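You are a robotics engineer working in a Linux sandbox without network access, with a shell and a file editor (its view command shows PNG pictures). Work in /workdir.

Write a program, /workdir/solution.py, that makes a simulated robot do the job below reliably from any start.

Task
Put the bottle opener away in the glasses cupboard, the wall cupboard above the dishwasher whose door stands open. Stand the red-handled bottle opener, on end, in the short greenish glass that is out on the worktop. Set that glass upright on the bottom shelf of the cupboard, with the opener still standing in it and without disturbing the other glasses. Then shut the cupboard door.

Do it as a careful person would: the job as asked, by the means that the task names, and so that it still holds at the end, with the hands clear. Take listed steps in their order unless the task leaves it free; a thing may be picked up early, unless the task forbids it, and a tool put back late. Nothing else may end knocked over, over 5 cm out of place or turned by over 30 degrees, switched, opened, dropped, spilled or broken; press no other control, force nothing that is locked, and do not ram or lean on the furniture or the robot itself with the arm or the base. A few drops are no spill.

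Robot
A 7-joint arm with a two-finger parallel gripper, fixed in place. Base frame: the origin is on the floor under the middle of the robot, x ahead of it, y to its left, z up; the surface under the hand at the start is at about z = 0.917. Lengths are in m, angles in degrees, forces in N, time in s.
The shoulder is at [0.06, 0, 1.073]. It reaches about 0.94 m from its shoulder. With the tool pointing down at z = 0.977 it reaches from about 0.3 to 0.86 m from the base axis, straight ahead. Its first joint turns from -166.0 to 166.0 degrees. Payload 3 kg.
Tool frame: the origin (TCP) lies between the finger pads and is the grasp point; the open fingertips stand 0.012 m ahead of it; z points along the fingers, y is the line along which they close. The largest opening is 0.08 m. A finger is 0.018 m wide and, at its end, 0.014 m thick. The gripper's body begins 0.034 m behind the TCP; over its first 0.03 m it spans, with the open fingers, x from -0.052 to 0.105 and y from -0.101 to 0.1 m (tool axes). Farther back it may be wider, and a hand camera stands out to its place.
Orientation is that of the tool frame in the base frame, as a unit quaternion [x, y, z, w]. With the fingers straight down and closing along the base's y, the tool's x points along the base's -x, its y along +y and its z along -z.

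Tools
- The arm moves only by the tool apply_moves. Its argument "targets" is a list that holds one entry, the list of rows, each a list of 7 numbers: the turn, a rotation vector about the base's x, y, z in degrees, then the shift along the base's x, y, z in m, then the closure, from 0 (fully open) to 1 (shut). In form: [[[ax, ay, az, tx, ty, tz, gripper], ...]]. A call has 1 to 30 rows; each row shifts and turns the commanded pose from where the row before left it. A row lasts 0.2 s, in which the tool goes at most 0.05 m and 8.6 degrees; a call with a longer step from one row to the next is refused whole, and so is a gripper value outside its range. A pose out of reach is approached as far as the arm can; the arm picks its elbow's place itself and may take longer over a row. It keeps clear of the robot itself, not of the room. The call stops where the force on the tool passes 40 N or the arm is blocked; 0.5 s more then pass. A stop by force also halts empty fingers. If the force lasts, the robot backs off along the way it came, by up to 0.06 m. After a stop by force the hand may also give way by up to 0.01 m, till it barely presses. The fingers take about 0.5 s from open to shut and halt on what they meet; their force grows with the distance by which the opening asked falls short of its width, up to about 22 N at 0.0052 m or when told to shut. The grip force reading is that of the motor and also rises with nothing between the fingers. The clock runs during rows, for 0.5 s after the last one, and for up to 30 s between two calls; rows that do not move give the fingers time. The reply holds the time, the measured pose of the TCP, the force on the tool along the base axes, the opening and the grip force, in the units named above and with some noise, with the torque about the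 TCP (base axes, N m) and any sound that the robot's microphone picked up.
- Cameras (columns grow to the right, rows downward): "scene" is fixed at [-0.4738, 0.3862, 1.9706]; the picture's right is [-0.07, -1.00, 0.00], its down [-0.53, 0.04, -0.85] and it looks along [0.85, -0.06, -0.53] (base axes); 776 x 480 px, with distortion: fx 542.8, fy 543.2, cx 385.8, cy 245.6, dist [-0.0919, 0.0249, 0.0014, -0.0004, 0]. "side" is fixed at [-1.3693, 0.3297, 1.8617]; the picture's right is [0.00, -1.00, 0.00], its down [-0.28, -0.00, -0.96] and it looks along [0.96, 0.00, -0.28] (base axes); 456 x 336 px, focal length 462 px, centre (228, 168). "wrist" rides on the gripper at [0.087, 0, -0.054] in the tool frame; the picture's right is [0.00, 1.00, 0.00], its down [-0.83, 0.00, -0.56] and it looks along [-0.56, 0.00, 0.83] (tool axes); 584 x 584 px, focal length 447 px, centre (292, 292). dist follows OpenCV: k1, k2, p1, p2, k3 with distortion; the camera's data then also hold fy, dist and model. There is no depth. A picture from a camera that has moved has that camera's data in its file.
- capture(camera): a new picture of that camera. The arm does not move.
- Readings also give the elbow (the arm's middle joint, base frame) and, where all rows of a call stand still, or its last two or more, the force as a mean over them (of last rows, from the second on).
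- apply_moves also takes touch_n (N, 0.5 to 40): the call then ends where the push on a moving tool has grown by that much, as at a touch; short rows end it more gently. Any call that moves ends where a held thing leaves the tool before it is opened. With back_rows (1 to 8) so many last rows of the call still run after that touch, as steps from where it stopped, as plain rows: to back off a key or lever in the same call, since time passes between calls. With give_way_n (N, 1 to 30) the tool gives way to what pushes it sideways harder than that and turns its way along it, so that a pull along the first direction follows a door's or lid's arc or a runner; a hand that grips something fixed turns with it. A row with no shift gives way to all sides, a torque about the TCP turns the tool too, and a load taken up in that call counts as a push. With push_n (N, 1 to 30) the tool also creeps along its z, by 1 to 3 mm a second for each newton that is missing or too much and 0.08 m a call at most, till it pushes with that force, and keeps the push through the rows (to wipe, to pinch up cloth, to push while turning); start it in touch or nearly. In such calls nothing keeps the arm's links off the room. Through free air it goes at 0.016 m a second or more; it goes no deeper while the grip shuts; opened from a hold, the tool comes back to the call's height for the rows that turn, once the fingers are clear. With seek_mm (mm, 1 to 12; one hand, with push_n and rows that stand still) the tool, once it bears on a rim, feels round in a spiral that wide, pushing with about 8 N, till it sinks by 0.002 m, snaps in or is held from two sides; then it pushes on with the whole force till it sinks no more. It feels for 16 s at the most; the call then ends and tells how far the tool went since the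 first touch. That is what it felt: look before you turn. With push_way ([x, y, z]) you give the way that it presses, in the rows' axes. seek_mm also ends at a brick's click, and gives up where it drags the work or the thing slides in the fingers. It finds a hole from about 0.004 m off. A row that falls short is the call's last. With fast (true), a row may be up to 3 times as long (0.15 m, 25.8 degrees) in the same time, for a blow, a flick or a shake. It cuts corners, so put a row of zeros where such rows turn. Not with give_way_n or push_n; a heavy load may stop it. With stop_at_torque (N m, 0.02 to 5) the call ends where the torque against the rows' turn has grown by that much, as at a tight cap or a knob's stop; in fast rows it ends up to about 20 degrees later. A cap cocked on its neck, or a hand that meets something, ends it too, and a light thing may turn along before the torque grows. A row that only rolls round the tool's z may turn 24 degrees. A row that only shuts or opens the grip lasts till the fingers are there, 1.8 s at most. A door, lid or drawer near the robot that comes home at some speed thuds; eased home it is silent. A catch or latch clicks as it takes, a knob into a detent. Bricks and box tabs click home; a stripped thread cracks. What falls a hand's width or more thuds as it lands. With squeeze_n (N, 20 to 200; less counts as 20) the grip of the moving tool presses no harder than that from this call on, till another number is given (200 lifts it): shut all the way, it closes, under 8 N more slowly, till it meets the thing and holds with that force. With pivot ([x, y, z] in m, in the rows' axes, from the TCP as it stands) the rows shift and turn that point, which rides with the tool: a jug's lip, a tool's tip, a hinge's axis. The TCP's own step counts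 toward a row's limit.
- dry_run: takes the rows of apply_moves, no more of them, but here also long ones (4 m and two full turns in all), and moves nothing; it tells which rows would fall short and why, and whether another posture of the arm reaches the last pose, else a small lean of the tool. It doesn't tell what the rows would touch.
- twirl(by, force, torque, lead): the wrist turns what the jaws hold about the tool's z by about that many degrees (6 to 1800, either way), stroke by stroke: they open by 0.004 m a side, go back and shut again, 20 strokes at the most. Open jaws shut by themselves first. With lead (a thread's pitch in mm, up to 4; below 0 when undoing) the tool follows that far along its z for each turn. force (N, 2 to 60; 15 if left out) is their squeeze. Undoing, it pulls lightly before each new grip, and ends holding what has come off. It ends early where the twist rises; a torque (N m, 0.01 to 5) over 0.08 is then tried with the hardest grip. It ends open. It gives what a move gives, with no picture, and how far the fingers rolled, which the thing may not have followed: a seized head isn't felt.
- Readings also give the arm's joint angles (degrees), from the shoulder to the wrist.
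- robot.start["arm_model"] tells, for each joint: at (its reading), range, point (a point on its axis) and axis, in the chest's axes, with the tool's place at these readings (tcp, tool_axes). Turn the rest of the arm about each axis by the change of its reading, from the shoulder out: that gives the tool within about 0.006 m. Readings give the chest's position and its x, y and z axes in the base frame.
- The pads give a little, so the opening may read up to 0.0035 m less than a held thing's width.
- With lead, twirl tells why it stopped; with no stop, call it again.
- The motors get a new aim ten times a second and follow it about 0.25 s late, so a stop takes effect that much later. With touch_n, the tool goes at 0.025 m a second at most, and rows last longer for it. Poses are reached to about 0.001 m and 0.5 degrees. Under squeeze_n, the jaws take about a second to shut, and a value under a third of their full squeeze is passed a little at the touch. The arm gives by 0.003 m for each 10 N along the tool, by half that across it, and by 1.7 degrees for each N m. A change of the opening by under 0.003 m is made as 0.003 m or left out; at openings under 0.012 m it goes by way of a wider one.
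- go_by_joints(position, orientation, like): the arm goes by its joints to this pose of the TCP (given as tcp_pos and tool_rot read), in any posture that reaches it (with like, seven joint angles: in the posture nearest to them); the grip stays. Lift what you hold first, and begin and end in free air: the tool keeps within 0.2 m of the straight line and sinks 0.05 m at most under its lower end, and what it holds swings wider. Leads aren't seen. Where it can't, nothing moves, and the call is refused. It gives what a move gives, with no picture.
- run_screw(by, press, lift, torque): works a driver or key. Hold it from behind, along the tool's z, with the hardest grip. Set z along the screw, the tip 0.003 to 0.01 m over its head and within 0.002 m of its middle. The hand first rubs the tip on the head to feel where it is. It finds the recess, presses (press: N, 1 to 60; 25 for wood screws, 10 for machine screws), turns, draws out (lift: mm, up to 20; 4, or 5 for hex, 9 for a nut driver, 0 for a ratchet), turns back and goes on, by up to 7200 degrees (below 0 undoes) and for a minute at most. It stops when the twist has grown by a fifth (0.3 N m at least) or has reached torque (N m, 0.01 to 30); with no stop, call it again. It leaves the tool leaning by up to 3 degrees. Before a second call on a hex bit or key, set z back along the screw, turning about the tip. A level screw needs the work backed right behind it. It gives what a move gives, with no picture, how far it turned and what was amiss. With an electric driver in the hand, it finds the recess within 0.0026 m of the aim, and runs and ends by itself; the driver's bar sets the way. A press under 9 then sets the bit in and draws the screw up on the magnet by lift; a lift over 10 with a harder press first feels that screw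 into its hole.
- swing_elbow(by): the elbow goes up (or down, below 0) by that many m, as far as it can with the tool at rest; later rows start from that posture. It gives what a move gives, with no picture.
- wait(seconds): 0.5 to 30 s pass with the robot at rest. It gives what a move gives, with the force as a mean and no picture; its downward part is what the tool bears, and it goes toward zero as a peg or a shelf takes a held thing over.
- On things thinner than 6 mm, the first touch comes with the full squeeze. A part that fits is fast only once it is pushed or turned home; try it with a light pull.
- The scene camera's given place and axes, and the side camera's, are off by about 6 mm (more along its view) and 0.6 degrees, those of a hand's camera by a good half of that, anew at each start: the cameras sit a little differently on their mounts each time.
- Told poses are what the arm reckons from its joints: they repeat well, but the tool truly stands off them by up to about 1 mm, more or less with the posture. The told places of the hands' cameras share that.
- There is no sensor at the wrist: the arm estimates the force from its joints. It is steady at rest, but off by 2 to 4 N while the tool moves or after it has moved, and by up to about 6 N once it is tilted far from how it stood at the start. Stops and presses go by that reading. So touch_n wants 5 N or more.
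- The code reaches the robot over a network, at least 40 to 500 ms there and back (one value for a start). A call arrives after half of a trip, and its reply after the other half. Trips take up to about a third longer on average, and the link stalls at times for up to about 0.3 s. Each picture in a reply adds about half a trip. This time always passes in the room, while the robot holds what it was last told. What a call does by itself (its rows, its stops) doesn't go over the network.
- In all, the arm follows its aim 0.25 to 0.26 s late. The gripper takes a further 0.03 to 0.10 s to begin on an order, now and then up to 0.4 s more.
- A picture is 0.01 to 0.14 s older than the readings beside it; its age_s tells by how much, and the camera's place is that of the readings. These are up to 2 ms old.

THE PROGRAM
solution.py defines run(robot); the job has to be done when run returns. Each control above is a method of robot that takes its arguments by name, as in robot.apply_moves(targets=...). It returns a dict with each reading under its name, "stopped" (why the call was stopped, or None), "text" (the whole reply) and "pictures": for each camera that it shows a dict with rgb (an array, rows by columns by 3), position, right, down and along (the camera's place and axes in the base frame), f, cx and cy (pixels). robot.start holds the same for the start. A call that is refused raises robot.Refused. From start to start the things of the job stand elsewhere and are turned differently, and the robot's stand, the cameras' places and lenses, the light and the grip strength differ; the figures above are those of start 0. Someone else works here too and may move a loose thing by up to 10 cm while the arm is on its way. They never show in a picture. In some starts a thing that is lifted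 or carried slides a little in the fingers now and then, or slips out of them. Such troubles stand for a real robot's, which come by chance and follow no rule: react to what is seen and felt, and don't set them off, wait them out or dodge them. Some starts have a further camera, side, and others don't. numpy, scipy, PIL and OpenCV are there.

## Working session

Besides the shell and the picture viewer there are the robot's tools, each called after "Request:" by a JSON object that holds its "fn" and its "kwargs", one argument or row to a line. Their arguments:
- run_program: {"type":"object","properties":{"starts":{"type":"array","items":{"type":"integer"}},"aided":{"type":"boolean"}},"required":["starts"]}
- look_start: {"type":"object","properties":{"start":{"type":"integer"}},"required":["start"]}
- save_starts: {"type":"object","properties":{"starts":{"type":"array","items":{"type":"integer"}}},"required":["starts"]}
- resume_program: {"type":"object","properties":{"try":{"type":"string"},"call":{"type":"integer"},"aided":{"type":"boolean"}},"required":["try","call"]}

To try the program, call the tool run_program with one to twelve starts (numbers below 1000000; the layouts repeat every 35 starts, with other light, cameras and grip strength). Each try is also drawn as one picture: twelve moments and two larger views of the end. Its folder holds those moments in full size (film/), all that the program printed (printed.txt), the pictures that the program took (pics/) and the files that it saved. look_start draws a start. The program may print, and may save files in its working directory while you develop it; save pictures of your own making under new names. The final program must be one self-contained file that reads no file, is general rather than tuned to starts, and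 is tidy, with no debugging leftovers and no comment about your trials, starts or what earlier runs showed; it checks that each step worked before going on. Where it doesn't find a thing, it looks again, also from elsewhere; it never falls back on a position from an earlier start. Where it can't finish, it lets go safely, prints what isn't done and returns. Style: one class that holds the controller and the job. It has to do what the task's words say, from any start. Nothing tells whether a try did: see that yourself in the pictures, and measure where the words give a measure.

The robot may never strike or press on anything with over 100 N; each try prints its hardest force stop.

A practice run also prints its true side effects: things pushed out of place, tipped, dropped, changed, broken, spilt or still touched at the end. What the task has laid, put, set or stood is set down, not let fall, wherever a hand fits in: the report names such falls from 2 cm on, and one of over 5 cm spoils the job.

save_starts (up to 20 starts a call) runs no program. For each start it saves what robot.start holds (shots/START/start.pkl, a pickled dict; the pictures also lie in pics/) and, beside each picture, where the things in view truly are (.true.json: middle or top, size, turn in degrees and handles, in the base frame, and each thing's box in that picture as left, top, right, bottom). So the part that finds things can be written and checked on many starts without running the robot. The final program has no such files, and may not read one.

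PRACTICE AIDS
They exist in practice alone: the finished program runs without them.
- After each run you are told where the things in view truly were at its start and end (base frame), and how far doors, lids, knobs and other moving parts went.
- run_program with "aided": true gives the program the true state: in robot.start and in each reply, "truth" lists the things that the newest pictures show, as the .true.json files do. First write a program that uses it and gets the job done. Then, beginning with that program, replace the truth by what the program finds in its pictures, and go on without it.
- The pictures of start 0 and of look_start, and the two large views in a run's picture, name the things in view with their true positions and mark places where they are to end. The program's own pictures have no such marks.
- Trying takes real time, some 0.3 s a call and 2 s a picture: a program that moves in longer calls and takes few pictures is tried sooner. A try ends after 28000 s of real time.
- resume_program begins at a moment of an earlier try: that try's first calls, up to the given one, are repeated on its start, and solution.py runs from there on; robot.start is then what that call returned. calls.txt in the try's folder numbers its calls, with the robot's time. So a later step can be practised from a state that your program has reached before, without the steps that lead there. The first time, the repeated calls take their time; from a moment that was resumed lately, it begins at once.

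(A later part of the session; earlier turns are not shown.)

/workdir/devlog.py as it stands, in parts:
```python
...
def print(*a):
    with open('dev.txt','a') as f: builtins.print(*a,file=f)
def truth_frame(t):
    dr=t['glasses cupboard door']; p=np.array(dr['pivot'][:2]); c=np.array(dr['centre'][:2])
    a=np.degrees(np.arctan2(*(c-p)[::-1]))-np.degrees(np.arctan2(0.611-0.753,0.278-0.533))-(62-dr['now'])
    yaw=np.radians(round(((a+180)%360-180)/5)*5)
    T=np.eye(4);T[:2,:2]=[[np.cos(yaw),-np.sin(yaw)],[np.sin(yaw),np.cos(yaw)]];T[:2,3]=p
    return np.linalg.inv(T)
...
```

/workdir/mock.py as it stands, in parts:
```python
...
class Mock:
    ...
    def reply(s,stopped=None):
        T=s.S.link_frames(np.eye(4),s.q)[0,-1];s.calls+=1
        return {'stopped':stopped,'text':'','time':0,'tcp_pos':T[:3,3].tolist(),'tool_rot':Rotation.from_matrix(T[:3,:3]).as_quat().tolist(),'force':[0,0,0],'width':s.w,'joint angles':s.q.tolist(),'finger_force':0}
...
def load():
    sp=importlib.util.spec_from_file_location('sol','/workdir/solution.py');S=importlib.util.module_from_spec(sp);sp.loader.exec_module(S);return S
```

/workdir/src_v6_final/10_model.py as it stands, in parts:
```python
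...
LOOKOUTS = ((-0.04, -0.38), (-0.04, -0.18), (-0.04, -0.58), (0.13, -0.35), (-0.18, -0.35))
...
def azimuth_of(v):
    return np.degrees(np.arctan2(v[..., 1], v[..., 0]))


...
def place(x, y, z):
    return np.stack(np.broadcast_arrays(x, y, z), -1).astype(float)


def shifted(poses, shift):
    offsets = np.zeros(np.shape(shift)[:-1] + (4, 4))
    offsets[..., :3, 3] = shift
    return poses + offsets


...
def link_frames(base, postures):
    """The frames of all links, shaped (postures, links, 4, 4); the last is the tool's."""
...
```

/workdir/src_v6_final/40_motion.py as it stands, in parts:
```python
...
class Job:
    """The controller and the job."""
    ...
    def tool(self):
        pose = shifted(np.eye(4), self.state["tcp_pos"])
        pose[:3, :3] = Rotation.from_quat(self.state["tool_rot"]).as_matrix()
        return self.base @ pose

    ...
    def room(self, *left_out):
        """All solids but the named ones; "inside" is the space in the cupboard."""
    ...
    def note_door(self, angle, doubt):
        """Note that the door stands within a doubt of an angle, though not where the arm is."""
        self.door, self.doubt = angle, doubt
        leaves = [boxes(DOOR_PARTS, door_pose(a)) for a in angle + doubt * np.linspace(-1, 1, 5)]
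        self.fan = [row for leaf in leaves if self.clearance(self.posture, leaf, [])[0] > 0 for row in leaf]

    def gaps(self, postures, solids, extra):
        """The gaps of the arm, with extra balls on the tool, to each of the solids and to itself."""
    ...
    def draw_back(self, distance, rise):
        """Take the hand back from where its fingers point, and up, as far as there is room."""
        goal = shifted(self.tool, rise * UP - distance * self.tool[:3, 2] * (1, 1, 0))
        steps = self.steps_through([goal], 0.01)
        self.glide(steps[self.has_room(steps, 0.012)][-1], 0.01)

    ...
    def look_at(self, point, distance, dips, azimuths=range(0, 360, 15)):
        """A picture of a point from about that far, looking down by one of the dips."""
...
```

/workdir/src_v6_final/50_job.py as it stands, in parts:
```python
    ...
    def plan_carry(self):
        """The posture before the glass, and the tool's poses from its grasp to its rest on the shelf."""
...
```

```bash
cd /workdir && cat src/10_model.py; cat mock.py; cat truth.py
```

```text
"""Stand the bottle opener in the green glass, put the glass in the cupboard, shut the door.

Places are in the kitchen frame: its origin is on the floor under the cupboard door's hinge,
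x points into the wall, y to the left and z up. Where that frame lies is found from the pictures.
Lengths are in m and angles in degrees.
"""
import re
from contextlib import suppress
from itertools import product

import cv2
import numpy as np
from scipy.spatial.transform import Rotation

UP = np.array([0.0, 0.0, 1.0])

# The arm: modified Denavit-Hartenberg rows (a, d, alpha), and how its readings map to them.
SHOULDER = (0.06, 0.0, 1.073)
LINKS = ((0, 0, 0), (0, 0, -90), (0, 0.316, 90), (0.0825, 0, 90),
         (-0.0825, 0.384, -90), (0, 0, 90), (0.088, 0.207, 90))
JOINT_SIGN = np.array([1, 1, 1, -1, 1, -1, 1])
JOINT_ZERO = np.array([0, 0, 0, 0, 0, 180, 180])
JOINT_WEIGHT = np.array([1.0, 1.0, 1.0, 1.0, 0.7, 0.7, 0.5])
LEVER = 0.2  # the shift that counts as much as a turn of one radian

# Balls (x, y, z, radius) that cover each link in its own frame; the last is the tool frame.
LINK_BALLS = (
    [(0, 0, -0.25, 0.09), (0, 0, -0.15, 0.065), (0, 0, -0.05, 0.065), (0, -0.075, 0, 0.06)],
    [(0, 0, 0.075, 0.06), (0, -0.07, 0.03, 0.062), (0, -0.13, 0, 0.06), (0, -0.19, 0, 0.06)],
    [(0, 0, -0.07, 0.06), (0.04, 0.025, -0.035, 0.06), (0.0825, 0.06, 0, 0.06)],
    [(0, 0, 0.06, 0.06), (0, 0, 0, 0.058), (-0.04, 0.04, 0.025, 0.06), (-0.0825, 0.09, 0, 0.06)],
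    [(0, 0, -0.23, 0.06), (0, 0.03, -0.175, 0.056), (0, 0.07, -0.12, 0.044),
     (0, 0.085, -0.065, 0.044), (0, 0.085, 0, 0.054), (0, 0.04, 0, 0.052)],
    [(0, 0, 0.01, 0.052), (0.045, 0.005, 0.01, 0.054), (0.088, 0.045, 0, 0.048),
     (0.088, -0.01, 0, 0.048)],
    [(0, 0, -0.14, 0.048), (0, 0, -0.112, 0.046), (0, 0.07, -0.108, 0.018)]
    + [(x, y, -0.122, 0.024) for x in (-0.018, 0.018) for y in (-0.05, -0.075)]
    + [(0, y, -0.053, 0.021) for y in np.linspace(-0.081, 0.081, 7)]
    + [(0, y, -0.082, 0.03) for y in np.linspace(-0.072, 0.072, 5)]
    + [(-0.043, y, z, 0.012) for y in (-0.007, 0.007) for z in (-0.054, -0.068)]
    + [(0.06, 0, -0.076, 0.012), (0.092, 0, -0.06, 0.02)],
)
FINGERTIP = 0.012

# The kitchen's furniture as boxes (x0, x1, y0, y1, z0, z1) with the look of their surface.
WORKTOP, SHELF = 0.91, 1.364
SHELF_FRONT, SHELF_RIGHT = 0.011, -0.568
DOOR_WIDTH, DOOR_FACE, DOOR_BOTTOM, DOOR_SWING = 0.582, -0.009, 1.347, 105
DARK, WOOD, PALE, MIXED = range(4)
FURNITURE = (
    ((-0.294, 0.32, -2.2, 0.06, 0.87, WORKTOP), DARK),       # worktop
    ((-0.32, 0.3, -2.2, 0.6, 0.0, 0.87), MIXED),             # oven and dishwasher
    ((-0.27, 0.25, -1.2, -0.605, WORKTOP, 0.917), DARK),     # hob
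    ((-0.21, 0.22, -1.16, -0.655, WORKTOP, 0.962), DARK),    # pan supports
    ((-1.2, -0.3, 0.03, 0.6, 0.12, 0.87), WOOD),             # sink unit
    ((-1.21, -0.3, 0.005, 0.06, 0.87, WORKTOP), DARK),       # worktop round the sink
    ((-1.21, -0.9, 0.06, 0.6, 0.87, WORKTOP), DARK),
    ((-0.9, 0.3, 0.06, 0.6, 0.87, 0.915), MIXED),            # sink
    ((-0.3, 0.14, 0.1, 0.52, WORKTOP, 1.05), MIXED),         # dish rack
    ((0.31, 0.5, -2.2, 0.8, 0.0, 2.6), PALE),                # tiled wall
    ((-1.21, 0.3, 0.6, 0.8, 0.0, 2.6), PALE),                # window wall
    ((-1.85, -1.21, 0.27, 0.8, 0.0, 2.6), PALE),             # pillar
    ((-0.17, 0.3, -1.21, -0.625, 1.86, 1.9), MIXED),         # cooker hood
    ((-0.01, 0.3, -2.4, -1.28, 1.315, 2.1), WOOD),           # next wall cupboard
    ((-0.019, 0.3, -0.595, 0.012, 1.315, 1.346), WOOD),      # pelmet
    ((SHELF_FRONT, 0.3, SHELF_RIGHT, -0.015, 1.346, SHELF), PALE),  # bottom shelf
    ((0.032, 0.3, SHELF_RIGHT, -0.015, 1.582, 2.064), PALE),  # shelves above it
    ((0.283, 0.3, SHELF_RIGHT, -0.015, SHELF, 1.582), PALE),  # back panel
    ((SHELF_FRONT, 0.3, -0.587, SHELF_RIGHT, 1.346, 2.064), WOOD),  # side panels
    ((SHELF_FRONT, 0.3, -0.015, 0.004, 1.346, 2.064), WOOD),
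    ((0.013, 0.3, SHELF_RIGHT, -0.567, SHELF, 2.064), PALE),  # their linings
    ((0.013, 0.3, -0.016, -0.015, SHELF, 2.064), PALE),
)
DOOR_PARTS = (
    ((DOOR_FACE, 0.009, -DOOR_WIDTH, 0.0, DOOR_BOTTOM, 2.063), WOOD),
    ((-0.044, DOOR_FACE, -0.537, -0.523, 1.38, 1.58), MIXED),  # handle
)
KITCHEN_ROLL = ((0.127, -0.018), 0.075, WORKTOP, 1.2)
ROBOT_STAND = (  # in the base frame
    ((-0.195, -0.115, 0.125, 0.205, 0.7, 1.55), MIXED),
    ((-0.23, -0.04, 0.1, 0.26, 1.49, 1.64), MIXED),
    ((-0.23, 0.17, -0.17, 0.22, 0.0, 0.745), MIXED),
)

# Edges to look for: one end, the other end, the way to the side with more of a shade, that shade.
PAD_EDGES = (  # of a shut finger's black pad, in the tool frame
    ((0.009, 0.0091, -0.004), (0.009, 0.0091, 0.011), (0, 1, 0), "light"),
    ((0.008, 0.0081, -0.005), (-0.007, 0.0081, -0.005), (0, 1, 0), "light"),
)
KITCHEN_EDGES = (
    ((SHELF_FRONT, -0.56, 1.349), (SHELF_FRONT, -0.1, 1.349), (0, 0, -1), "wood"),
    ((SHELF_FRONT, SHELF_RIGHT, 1.37), (SHELF_FRONT, SHELF_RIGHT, 1.6), (0, -1, 0), "wood"),
    ((SHELF_FRONT, -0.585, 1.37), (SHELF_FRONT, -0.585, 1.6), (0, 1, 0), "wood"),
    ((0.31, -0.75, WORKTOP), (0.31, -0.1, WORKTOP), (0, 0, 1), "light"),
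    ((-0.292, -0.6, WORKTOP), (-0.292, -0.02, WORKTOP), (-1, 0, 0), "light"),
)
DOOR_EDGE = ((DOOR_FACE, -DOOR_WIDTH, DOOR_BOTTOM), (DOOR_FACE, -DOOR_WIDTH, 1.65), (0, 1, 0), "wood")
DOOR_FROM_INSIDE = (
    DOOR_EDGE, ((-DOOR_FACE, -0.05, DOOR_BOTTOM), (-DOOR_FACE, -DOOR_WIDTH, DOOR_BOTTOM), (0, 0, 1), "wood"))
DOOR_FROM_OUTSIDE = (
    DOOR_EDGE, ((-0.037, -0.524, 1.38), (-0.037, -0.524, 1.58), (0, 1, 0), "wood"),
    ((-0.037, -0.536, 1.38), (-0.037, -0.536, 1.58), (0, -1, 0), "wood"))

# The things of the job.
GLASS_RADIUS, GLASS_HEIGHT, GLASS_FLOOR = 0.035, 0.08, 0.012
TUMBLER_RADIUS, TUMBLER_HEIGHT = 0.035, 0.095
HANDLE = ((-0.022, 0.0058), (-0.011, 0.0106), (0.007, 0.011), (0.035, 0.009), (0.065, 0.0058))
OPENER_TIP = 0.118  # from the thickest part of its handle, which is called its middle here
OPENER_BALLS = ((-0.008, 0.015), (0.015, 0.014), (0.04, 0.013), (0.065, 0.014), (0.097, 0.023))
OPENER_AXIS = WORKTOP + 0.0115
OPENER_RING, RING_RADIUS = 0.099, 0.018  # its steel head

# Places on the worktop to look at, and the x and y values of those where things may be put down.
LOOKOUTS = ((-0.04, -0.38), (-0.04, -0.18), (-0.04, -0.58), (0.13, -0.35), (-0.18, -0.35))
SPARE_PLACES = (-0.14, -0.04), (-0.45, -0.35, -0.25, -0.15)

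# How the glass is held: the grip's height over its foot, how far the grip stays short of its axis
# so that the gripper's body clears the rim, and the foot's height over the shelf.
GRIP_HEIGHT, GRIP_SHORT, LIFT = 0.064, 0.006, 0.016
# How far into the cupboard it is to stand, and how far at least so that the door clears the opener.
DEPTH, LEAST_DEPTH = 0.092, 0.074


def unit(v):
    return v / (np.linalg.norm(v, axis=-1, keepdims=True) + 1e-12)


def heading(azimuth):
    a = np.radians(azimuth)
    return np.stack([np.cos(a), np.sin(a), np.zeros_like(a)], -1)


def azimuth_of(v):
    return np.degrees(np.arctan2(v[..., 1], v[..., 0]))


def wrap(angle):
    return (angle + 180) % 360 - 180


def grid(*values):
    """Every combination of the values, as one array for each of them."""
    return np.array(list(product(*values)), float).T


def place(x, y, z):
    return np.stack(np.broadcast_arrays(x, y, z), -1).astype(float)


def shifted(poses, shift):
    offsets = np.zeros(np.shape(shift)[:-1] + (4, 4))
    offsets[..., :3, 3] = shift
    return poses + offsets


def flat_pose(x, y, yaw):
    poses = np.tile(np.eye(4), np.shape(yaw) + (1, 1))
    poses[..., :3, 0], poses[..., :3, 1] = heading(yaw), heading(yaw + 90)
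    return shifted(poses, place(x, y, 0))


def apply(pose, points):
    return np.asarray(points, float) @ pose[:3, :3].T + pose[:3, 3]


def aim(point, azimuth, pitch, roll=0.0):
    """Tool poses that point along an azimuth, pitched down, with the camera on the upper side.

    The roll turns them about the level line of that azimuth.
    """
    azimuth, pitch, roll = np.broadcast_arrays(azimuth, np.radians(pitch), np.radians(roll))
    ahead, left = heading(azimuth), heading(azimuth + 90)
    up = np.cos(roll)[..., None] * UP + np.sin(roll)[..., None] * left
    c, s = np.cos(pitch)[..., None], np.sin(pitch)[..., None]
    x, z = s * ahead + c * up, c * ahead - s * up
    poses = np.tile(np.eye(4), azimuth.shape + (1, 1))
    poses[..., :3, :] = np.stack([x, np.cross(z, x), z, np.broadcast_to(point, x.shape)], -1)
    return poses


def side_grasp(foot, azimuth, pitch):
    """Tool poses that hold the glass from the side."""
    return aim(foot + GRIP_HEIGHT * UP - GRIP_SHORT * heading(azimuth), azimuth, pitch)


def turn_between(a, b):
    """Rotation vectors (radians) that turn the axes of poses a into those of b."""
    m = b[..., :3, :3] @ np.swapaxes(a[..., :3, :3], -1, -2)
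    v = np.stack([m[..., 2, 1] - m[..., 1, 2], m[..., 0, 2] - m[..., 2, 0],
                  m[..., 1, 0] - m[..., 0, 1]], -1)
    angle = np.arctan2(np.linalg.norm(v, axis=-1), np.trace(m, axis1=-2, axis2=-1) - 1)
    return unit(v) * angle[..., None]


def between(a, b, shares):
    """The poses at those shares of the straight way from a to b."""
    shares = np.reshape(shares, (-1, 1))
    poses = shifted(a, (b - a)[..., :3, 3] * shares)
    poses[:, :3, :3] = Rotation.from_rotvec(turn_between(a, b) * shares).as_matrix() @ a[..., :3, :3]
    return poses


def alike(a, b, distance, angle):
    return (np.linalg.norm(a[:3, 3] - b[:3, 3]) < distance
            and np.linalg.norm(turn_between(a, b)) < np.radians(angle))


def link_frames(base, postures):
    """The frames of all links, shaped (postures, links, 4, 4); the last is the tool's."""
    angles = np.radians(np.atleast_2d(postures) * JOINT_SIGN + JOINT_ZERO)
    frame, frames = base @ shifted(np.eye(4), SHOULDER), []
    for (a, d, alpha), angle in zip(LINKS, angles.T):
        c, s = np.cos(angle), np.sin(angle)
        ca, sa = np.cos(np.radians(alpha)), np.sin(np.radians(alpha))
        step = np.tile([[0, 0, 0, a], [0, 0, -sa, -d * sa], [0, 0, ca, d * ca], [0, 0, 0, 1.0]],
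                       (len(angle), 1, 1))
        step[:, 0, 0], step[:, 1, 0], step[:, 2, 0] = c, s * ca, s * sa
        step[:, 0, 1], step[:, 1, 1], step[:, 2, 1] = -s, c * ca, c * sa
        frame = frame @ step
        frames.append(frame)
    return np.stack(frames, 1)


def jacobian(frames):
    """How the tool shifts and turns with each joint, shaped (postures, joints, 6)."""
    axes = frames[:, :, :3, 2] * JOINT_SIGN[:, None]
    return np.concatenate([np.cross(axes, frames[:, -1:, :3, 3] - frames[:, :, :3, 3]), axes * LEVER], -1)


def agility(frames):
    """How far the arm is from a singularity: the least singular value of its Jacobian."""
    return np.linalg.svd(jacobian(frames), compute_uv=False)[:, -1]


def plain(postures):
    """Which postures are ordinary enough for go_by_joints to find them again."""
    frames, angles = link_frames(np.eye(4), postures), np.atleast_2d(postures).T
    elbow, tool = frames[:, 3], frames[:, -1]
    upright = (np.abs(elbow[:, 2, 2]) < 0.3) & (angles[1] > -50) & (angles[5] > 45)
    return upright | (elbow[:, 2, 3] > tool[:, 2, 3] + 0.1) & (tool[:, 2, 2] < 0)


def place_balls(frames, balls):
    """Middles (postures, balls, 3) and radii of the balls that ride on the given frames."""
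    balls = [np.reshape(group, (-1, 4)) for group in balls]
    middles = [group[:, :3] @ np.swapaxes(frames[:, i, :3, :3], 1, 2) + frames[:, i, None, :3, 3]
               for i, group in enumerate(balls)]
    return np.concatenate(middles, 1).astype(np.float32), np.concatenate(balls)[:, 3]


def finger_balls(opening):
    return [(0, side * (opening / 2 + out), z, radius) for side in (-1, 1)
            for out, z, radius in ((0.007, 0.002, 0.012), (0.013, -0.02, 0.014))]


def boxes(parts, pose=np.eye(4)):
    """Solids as rows: middle (3), half size (3), rounding of the upright edges, yaw, look."""
    rows = []
    for bounds, look in parts:
        low, high = np.reshape(bounds, (3, 2)).T
        rows.append([*apply(pose, (low + high) / 2), *(high - low) / 2, 0,
                     azimuth_of(pose[:3, 0]), look])
    return rows


def cylinder(middle, radius, bottom, top):
    return [middle[0], middle[1], (bottom + top) / 2, 0, 0, (top - bottom) / 2, radius, 0, MIXED]


def door_pose(angle):
    return flat_pose(0, 0, -angle)


def in_solid_axes(vectors, solids):
    """Components of vectors (..., solids, 3) along the solids' own axes."""
    c, s = np.float32(heading(solids[:, 7]).T[:2])
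    x, y, z = np.moveaxis(vectors, -1, 0)
    return c * x + s * y, c * y - s * x, z


def distances(points, solids):
    """Signed distance from each point to each solid."""
    solids = np.array(solids, np.float32)
    local = in_solid_axes(points[..., None, :] - solids[:, :3], solids)
    x, y, z = (np.abs(v) - half for v, half in zip(local, solids[:, 3:6].T))

    def corner(u, v):
        outside = np.sqrt(np.maximum(u, 0) ** 2 + np.maximum(v, 0) ** 2)
        return outside + np.minimum(np.maximum(u, v), 0)

    return corner(corner(x, y) - solids[:, 6], z)


def first_hit(origin, rays, solids):
    """How far each ray runs, and the look of the solid that it meets."""
    solids = np.array(solids, np.float32)
    half = solids[:, 3:6] + solids[:, 6:7] * np.float32([1, 1, 0])
    starts = in_solid_axes(np.float32(origin) - solids[:, :3], solids)
    ways = in_solid_axes(np.float32(rays)[:, None], solids)
    enter, leave = np.float32(0), np.float32(99)
    for start, way, size in zip(starts, ways, half.T):
        pace = 1 / (way + np.float32(1e-9))
        middle, span = -start * pace, size * np.abs(pace)
        enter, leave = np.maximum(enter, middle - span), np.minimum(leave, middle + span)
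    reach = np.where((enter < leave) & (enter > 0), enter, np.inf)
    nearest = reach.min(1)
    return nearest, np.where(np.isfinite(nearest), solids[reach.argmin(1), 8], MIXED).astype(int)
"""kinematic stand-in for planning tests"""
import pickle,numpy as np,importlib.util,sys
from scipy.spatial.transform import Rotation
import truth
class Mock:
    class Refused(Exception): pass
    def __init__(s,S,start):
        s.S=S;s.start=pickle.load(open(f'/workdir/shots/{start}/start.pkl','rb'))
        t=truth.things(start);s.things=t;s.start['truth']=list(t.values())
        s.q=np.array(s.start['joint angles'],float);s.w=0.08;s.hist=[];s.calls=0
        s.k=S.Job(s);s.k.limits=np.array(s.start['arm_model']['range'],float);s.floor=0
    def reply(s,stopped=None):
        T=s.S.link_frames(np.eye(4),s.q)[0,-1];s.calls+=1
        return {'stopped':stopped,'text':'','time':0,'tcp_pos':T[:3,3].tolist(),'tool_rot':Rotation.from_matrix(T[:3,:3]).as_quat().tolist(),'force':[0,0,0],'width':s.w,'joint angles':s.q.tolist(),'finger_force':0}
    def go_by_joints(s,position,orientation,like):
        for q in np.linspace(s.q,like,6)[1:]: s.hist.append(q)
        s.q=np.array(like);return s.reply()
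    def apply_moves(s,targets,touch_n=None,**k):
        T=s.S.link_frames(np.eye(4),s.q)[0,-1];rows=targets[0]
        if touch_n and touch_n>0:
            step=np.linalg.norm(rows[0][3:6]);rows=rows[:max(1,len(rows)-int(0.010/step))] if len(rows)*step>0.025 else rows
        for r in rows:
            T=T.copy();T[:3,:3]=Rotation.from_rotvec(np.radians(r[:3])).as_matrix()@T[:3,:3];T[:3,3]+=r[3:6]
            q,ok=s.k.solve(s.q[None],T[None]);s.q=q[0];s.hist.append(s.q);s.w=max(0.08*(1-r[6]),s.floor)
            if not ok[0]: print('   MOCK row falls short',s.q.round(),[f.function for f in __import__('inspect').stack()[2:7]]);break
        return s.reply('touch' if touch_n and len(rows)<len(targets[0]) else None)
    def capture(s,camera): return {'pictures':{camera:s.start['pictures'][camera]}}
def load():
    sp=importlib.util.spec_from_file_location('sol','/workdir/solution.py');S=importlib.util.module_from_spec(sp);sp.loader.exec_module(S);return S
import pickle,json,sys,os,glob
import numpy as np
def things(s):
    t={}
    for f in glob.glob(f'shots/{s}/pics/*.true.json'):
        for x in json.load(open(f))['things']: t.setdefault(x['name'],x)
    return t
def kframe(t):
    dr=t['glasses cupboard door']; p=np.array(dr['pivot'][:2]); c=np.array(dr['centre'][:2])
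    a=np.degrees(np.arctan2(*(c-p)[::-1]))
    a0=np.degrees(np.arctan2(0.611-0.753,0.278-0.533))
    yaw=(a-a0+180)%360-180
    yaw=round(yaw/5)*5
    return p,yaw
def toK(p,yaw,q):
    c,s=np.cos(np.radians(yaw)),np.sin(np.radians(yaw))
    d=np.array(q[:2])-p
    return np.array([c*d[0]+s*d[1],-s*d[0]+c*d[1]])
if __name__=='__main__':
  np.set_printoptions(precision=3,suppress=True,floatmode='fixed',sign=' ')
  for s in range(35):
    d=pickle.load(open(f'shots/{s}/start.pkl','rb')); t=things(s)
    p,yaw=kframe(t); K=lambda q:toK(p,yaw,q)
    o=t['bottle opener'];g=t['green glass']
    sh=K([0.06,0])
    print('%2d'%s,'%4d'%yaw,'base',K([0,0]),'tcp',K(d['tcp_pos']),'O',K(o['centre']),'%4d'%((o['yaw']-yaw+180)%360-180),'G',K(g['centre']),'r %.2f %.2f'%(np.hypot(o['centre'][0]-.06,o['centre'][1]),np.hypot(g['centre'][0]-.06,g['centre'][1])),'rshelf %.2f'%np.linalg.norm(sh-[0.12,-0.40]),np.array(d['joint angles']).round().astype(int))
  names=set()
  for s in range(40):
    t=things(s);p,yaw=kframe(t)
    for n,x in t.items():
        if n not in names:
            names.add(n); print(s,n,toK(p,yaw,x.get('centre',x.get('top'))),{k:v for k,v in x.items() if k!='name'})
```

```bash
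cd /workdir && cat > t_far.py <<'EOF'
import sys;sys.path.insert(0,'/workdir')
import mock,numpy as np,pickle,devlog,time
np.set_printoptions(precision=3,suppress=True,linewidth=200)
S=mock.load()
L=pickle.load(open('runs/028_start217/log.pkl','rb'))
th={x['name']:x for x in L[0][3]['truth']}
TB=devlog.truth_frame(th);print(TB[:2,3])
class R: start=L[0][3]
st=[r for n,name,a,r in L if 'joint angles' in r][-1]
def job(dx):
    j=S.Job(R);j.state=st;j.base=S.shifted(TB,(dx,0.001,0));j.note_door(62.25,2);j.margin=.03
    j.tumblers=[np.array([x,y,1.459]) for x,y in ((0.212,-0.301),(0.212,-0.201),(0.087,-0.19),(0.212,-0.102))]
    j.glass=np.array([-0.14,-0.249,S.WORKTOP]);j.lean=15.;return j
if __name__=='__main__':
  for dx in (0,-.006,-.012,-.02):
    j=job(dx);print('dx',dx)
    orig=j.trace
    def trace(postures,which,cost,stations,hold,stride):
        print('  starts',len(postures),'finite',np.isfinite(cost).sum(),'x',np.unique(S.link_frames(j.base,postures[np.isfinite(cost)])[:,-1,0,3].round(3)) if np.isfinite(cost).any() else '')
        st2=[]
        def wrapg(g,i):
            def f(q):
                r=g(q);print('   st',i,len(q),(r>0.004).sum(),end=';');return r
            return f
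        return orig(postures,which,cost,[(p,wrapg(g,i)) for i,(p,g) in enumerate(stations)],hold,stride)
    j.trace=trace
    for k in range(2):
        try: h,p=j.plan_carry();print('\n  ok',p[-1,:3,3],S.azimuth_of(p[-1,:3,2]),np.degrees(np.arcsin(-p[-1,2,2])))
        except RuntimeError as e: print('\n  ',e)
EOF
export OMP_NUM_THREADS=1 OPENBLAS_NUM_THREADS=1 MALLOC_TRIM_THRESHOLD_=2000000000 MALLOC_MMAP_THRESHOLD_=1000000000; python t_far.py; python truth.py | head -35
```

```text
[-0.883 -0.503]
dx 0
  starts 42 finite 36 x [0.031]
   st 13 42 1;   st 0 1200 1188;   st 1 1200 1196;   st 2 1200 1196;   st 3 1200 1198;   st 4 1200 1198;   st 5 1200 1199;   st 6 1200 1199;   st 7 1200 1200;   st 8 1200 1200;   st 9 1200 1200;   st 10 1200 1200;   st 11 1200 1200;   st 12 1200 1178;   st 13 1200 1200;
  ok [ 0.031 -0.44   1.428] 0.0 10.0
  starts 50 finite 45 x [0.031]
   st 13 50 1;   st 0 1200 1200;   st 1 1200 1195;   st 2 1200 1200;   st 3 1200 1195;   st 4 1200 1196;   st 5 1200 1200;   st 6 1200 1200;   st 7 1200 1188;   st 8 1200 1194;   st 9 1200 1196;   st 10 1200 1179;   st 11 1200 1144;   st 12 1200 1093;   st 13 1200 1200;
  ok [ 0.031 -0.45   1.428] 0.0 10.0
dx -0.006
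  starts 0 finite 0 x 
   st 13 0 0;
   the arm finds no way through
  starts 0 finite 0 x 
   st 13 0 0;
   the arm finds no way through
dx -0.012
  starts 0 finite 0 x 
   st 13 0 0;
   the arm finds no way through
  starts 0 finite 0 x 
   st 13 0 0;
   the arm finds no way through
dx -0.02
  starts 0 finite 0 x 
   st 13 0 0;
   the arm finds no way through
  starts 0 finite 0 x 
   st 13 0 0;
   the arm finds no way through
 0    0 base [-0.533 -0.753] tcp [ 0.023 -0.885] O [-0.070 -0.479]  153 G [-0.030 -0.316] r 0.49 0.62 rshelf 0.69 [-10  -6  -4  90   0  95 -14]
 1  -45 base [-0.633 -0.803] tcp [-0.174 -0.460] O [ 0.098 -0.590]    0 G [-0.130 -0.429] r 0.71 0.57 rshelf 0.80 [-4 -6 -5 90 -1 95 -9]
 2    0 base [-0.533 -0.653] tcp [-0.086 -0.593] O [-0.224 -0.536]  -32 G [ 0.023 -0.184] r 0.28 0.68 rshelf 0.64 [  1 -27   6 111   3  96   6]
 3    0 base [-0.783 -0.503] tcp [-0.223 -0.388] O [-0.049 -0.488]   42 G [-0.029 -0.136] r 0.67 0.79 rshelf 0.85 [ 8 -6  4 90  0 95 13]
 4  -45 base [-0.583 -0.903] tcp [-0.195 -0.481] O [-0.071 -0.260] -166 G [-0.021 -0.430] r 0.76 0.67 rshelf 0.81 [ 1 -6  2 90  0 95  2]
 5  -45 base [-0.533 -0.653] tcp [-0.108 -0.270] O [-0.234 -0.486]  -25 G [-0.231 -0.285] r 0.29 0.42 rshelf 0.65 [ 1 -6 -4 90  0 95 -3]
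 6  -90 base [-0.533 -0.753] tcp [-0.602 -0.185] O [ 0.079 -0.533]    9 G [ 0.095 -0.253] r 0.63 0.77 rshelf 0.72 [ 7 -6  1 90  0 95  8]
 7    0 base [-0.883 -0.503] tcp [-0.319 -0.407] O [-0.161 -0.517]   22 G [-0.198 -0.213] r 0.66 0.69 rshelf 0.95 [ 9 -6  2 90  0 95 11]
 8  -45 base [-0.583 -0.703] tcp [-0.103 -0.391] O [ 0.100 -0.482]  133 G [ 0.052 -0.344] r 0.66 0.67 rshelf 0.71 [ -8  -6  -4  90   0  95 -13]
 9    0 base [-0.683 -0.503] tcp [-0.123 -0.388] O [-0.131 -0.574]  164 G [-0.099 -0.297] r 0.50 0.56 rshelf 0.75 [ 8 -6  4 90  0 95 13]
10  -45 base [-0.683 -0.602] tcp [-0.159 -0.381] O [ 0.111 -0.487]   65 G [ 0.016 -0.322] r 0.76 0.70 rshelf 0.78 [-21  -6  -3  90   0  95 -24]
11  -45 base [-0.683 -0.602] tcp [-0.159 -0.383] O [ 0.032 -0.465] -157 G [-0.161 -0.395] r 0.68 0.51 rshelf 0.78 [-20  -6  -4  90   0  95 -25]
12    0 base [-0.633 -0.453] tcp [-0.063 -0.397] O [-0.128 -0.551]  125 G [-0.067 -0.375] r 0.46 0.51 rshelf 0.70 [ 6 -6  0 90  0 95  6]
13    0 base [-0.633 -0.753] tcp [-0.064 -0.689] O [-0.082 -0.567]  -11 G [-0.009 -0.310] r 0.53 0.72 rshelf 0.78 [ 6 -6  1 90  0 95  7]
14  -45 base [-0.583 -0.703] tcp [-0.122 -0.364] O [ 0.113 -0.465] -168 G [ 0.059 -0.237] r 0.68 0.73 rshelf 0.71 [-4 -6 -5 90 -1 95 -9]
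15  -45 base [-0.583 -0.703] tcp [-0.144 -0.335] O [-0.083 -0.493]  129 G [-0.122 -0.240] r 0.49 0.59 rshelf 0.71 [-2 -6 -3 90  0 95 -5]
16  -45 base [-0.533 -0.653] tcp [-0.121 -0.255] O [-0.182 -0.438] -133 G [-0.081 -0.124] r 0.35 0.64 rshelf 0.65 [ 3 -6 -4 90  0 95 -1]
17  -45 base [-0.583 -0.603] tcp [-0.376 -0.335] O [-0.041 -0.447]  -78 G [ 0.122 -0.307] r 0.51 0.71 rshelf 0.68 [ 10 -45  -1 124   0 102  10]
18  -45 base [-0.583 -0.703] tcp [-0.125 -0.360] O [ 0.076 -0.407]   17 G [-0.242 -0.397] r 0.67 0.40 rshelf 0.71 [-4 -6 -5 90  0 95 -9]
19    0 base [-0.533 -0.753] tcp [ 0.034 -0.834] O [-0.041 -0.426] -151 G [-0.195 -0.254] r 0.54 0.57 rshelf 0.69 [-4 -6 -5 90  0 95 -9]
20  -45 base [-0.583 -0.703] tcp [-0.329 -0.330] O [-0.082 -0.543]   60 G [ 0.070 -0.435] r 0.47 0.65 rshelf 0.71 [  6 -27   4 111   2  96  10]
21  -45 base [-0.633 -0.753] tcp [-0.173 -0.413] O [ 0.122 -0.540]  144 G [ 0.014 -0.157] r 0.73 0.82 rshelf 0.78 [-4 -6 -5 90  0 95 -9]
22  -45 base [-0.583 -0.703] tcp [-0.152 -0.325] O [ 0.018 -0.486]  124 G [-0.229 -0.235] r 0.59 0.53 rshelf 0.71 [ 0 -6 -4 90  0 95 -4]
23  -45 base [-0.583 -0.703] tcp [-0.139 -0.340] O [-0.211 -0.523]  -22 G [ 0.051 -0.211] r 0.36 0.74 rshelf 0.71 [-2 -6 -4 90  0 95 -6]
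24    0 base [-0.633 -0.653] tcp [-0.060 -0.632] O [-0.178 -0.408]  -66 G [ 0.063 -0.266] r 0.46 0.74 rshelf 0.74 [ 0 -6  3 90  0 95  2]
25  -90 base [-0.533 -0.753] tcp [-0.660 -0.196] O [-0.106 -0.546]   33 G [-0.106 -0.216] r 0.45 0.64 rshelf 0.72 [14 -6  1 90  0 95 14]
26    0 base [-0.683 -0.503] tcp [-0.124 -0.379] O [-0.187 -0.424]  179 G [-0.098 -0.330] r 0.44 0.55 rshelf 0.75 [13 -6  1 90  0 95 14]
27    0 base [-0.783 -0.503] tcp [-0.223 -0.619] O [-0.182 -0.386]  -38 G [-0.064 -0.121] r 0.55 0.76 rshelf 0.85 [ -8  -6  -4  90   0  95 -13]
28  -45 base [-0.583 -0.703] tcp [-0.151 -0.327] O [-0.007 -0.386]  154 G [-0.107 -0.211] r 0.60 0.62 rshelf 0.71 [-2 -6 -2 90  0 95 -4]
29  -45 base [-0.583 -0.803] tcp [-0.137 -0.444] O [ 0.100 -0.571]  -12 G [ 0.026 -0.374] r 0.67 0.69 rshelf 0.75 [-3 -6 -4 90  0 95 -7]
30  -45 base [-0.633 -0.653] tcp [-0.148 -0.351] O [-0.237 -0.329]  -95 G [ 0.025 -0.337] r 0.45 0.67 rshelf 0.74 [-10  -6  -5  90   0  95 -14]
31  -45 base [-0.683 -0.602] tcp [-0.167 -0.362] O [ 0.076 -0.395]  157 G [-0.185 -0.349] r 0.74 0.50 rshelf 0.78 [-18  -6  -4  90   0  95 -22]
32    0 base [-0.533 -0.653] tcp [-0.086 -0.593] O [-0.021 -0.476]   59 G [ 0.031 -0.188] r 0.49 0.69 rshelf 0.64 [  2 -27   5 111   2  96   6]
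33    0 base [-0.633 -0.553] tcp [-0.060 -0.562] O [-0.141 -0.353]  -42 G [-0.090 -0.190] r 0.48 0.60 rshelf 0.71 [ 0 -6  0 90  0 95 -1]
34    0 base [-0.833 -0.553] tcp [-0.275 -0.677] O [-0.129 -0.266]  175 G [-0.101 -0.504] r 0.71 0.67 rshelf 0.91 [ -9  -6  -5  90   0  95 -14]
```

```bash
cd /workdir && cat > t_224.py <<'EOF'
import sys;sys.path.insert(0,'/workdir')
import mock,numpy as np,pickle,devlog,time,json
from scipy.spatial.transform import Rotation
np.set_printoptions(precision=3,suppress=True,linewidth=200)
S=mock.load()
L=pickle.load(open('runs/028_start224/log.pkl','rb'))
th={x['name']:x for x in L[0][3]['truth']}
TB=devlog.truth_frame(th)
for n,name,a,r in L[28:37]:
    if 'joint angles' in r: print(n,name,r['tcp_pos'],r['joint angles'])
for f in ('039','050'): print(json.load(open(f'runs/027_start224/pics/{f}_wrist.json')))
m=mock.Mock(S,14);m.q=np.array(L[35][3]['joint angles'],float)
j=S.Job(m);j.state=m.reply();j.base=S.shifted(TB,(-.004,.004,0));j.note_door(62.,2);j.margin=.03;j.tumblers=[]
j.glass=None
print('tool',j.tool[:3,3]);j.draw_back(0.04,np.clip(1.1-j.tool[2,3],0,.12));print('tool',j.tool[:3,3])
g=j.gaps(j.posture,j.room(),j.hand)[0];print([(int(i),round(float(g[i]),3)) for i in np.argsort(g)[:5]],len(j.room()))
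for spot in [(0.05,-.236)]+list(S.LOOKOUTS[:2]):
    t=time.time()
    try: j.look_at(S.place(*spot,S.WORKTOP),.36,(75,60));print('ok')
    except RuntimeError as e: print(e,time.time()-t)
EOF
export OMP_NUM_THREADS=1 OPENBLAS_NUM_THREADS=1 MALLOC_TRIM_THRESHOLD_=2000000000 MALLOC_MMAP_THRESHOLD_=1000000000; python t_224.py
```

```text
28 go_by_joints [0.6968, -0.3488, 0.9903] [-13.4, 51.5, -29.4, 54.8, 22.2, 90.6, -183.1]
30 apply_moves [0.6969, -0.3487, 0.9901] [-13.4, 51.5, -29.4, 54.8, 22.2, 90.6, -182.9]
31 apply_moves [0.6994, -0.3494, 0.9746] [-13.7, 52.5, -28.7, 55.2, 22.3, 89.0, -183.9]
32 apply_moves [0.6997, -0.3492, 0.934] [-13.4, 53.8, -27.7, 58.9, 22.4, 84.1, -184.3]
33 apply_moves [0.7001, -0.3499, 0.9255] [-13.1, 54.2, -27.7, 59.7, 22.1, 82.7, -184.1]
34 apply_moves [0.7, -0.3499, 0.9256] [-13.1, 54.1, -27.7, 59.7, 22.1, 82.7, -184.2]
35 apply_moves [0.6997, -0.3496, 1.0101] [-16.1, 52.2, -26.5, 49.5, 20.6, 94.3, -182.5]
36 go_by_joints [0.6098, -0.3638, 1.0236] [-11.9, 39.2, -21.5, 70.9, -10.9, 92.7, -146.4]
{'position': [0.7769, -0.4019, 1.024], 'right': [-0.5598, -0.8286, 0.0023], 'down': [-0.5759, 0.3912, 0.7179], 'along': [-0.5957, 0.4006, -0.6962], 'f': 447.1, 'cx': 292.0, 'cy': 292.0, 'age_s': 0.05}
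{'position': [0.7802, -0.4028, 1.0088], 'right': [-0.5537, -0.8328, 0.0004], 'down': [-0.5752, 0.3827, 0.723], 'along': [-0.6023, 0.4001, -0.6908], 'f': 447.1, 'cx': 292.0, 'cy': 292.0, 'age_s': 0.047}
tool [ 0.155 -0.451  1.01 ]
tool [ 0.155 -0.451  1.01 ]
[(37, -0.064), (14, 0.011), (9, 0.034), (15, 0.042), (36, 0.06)] 38
the arm finds no clear way 15.913070440292358
the arm finds no clear way 15.99720549583435
the arm finds no clear way 15.14801549911499
```

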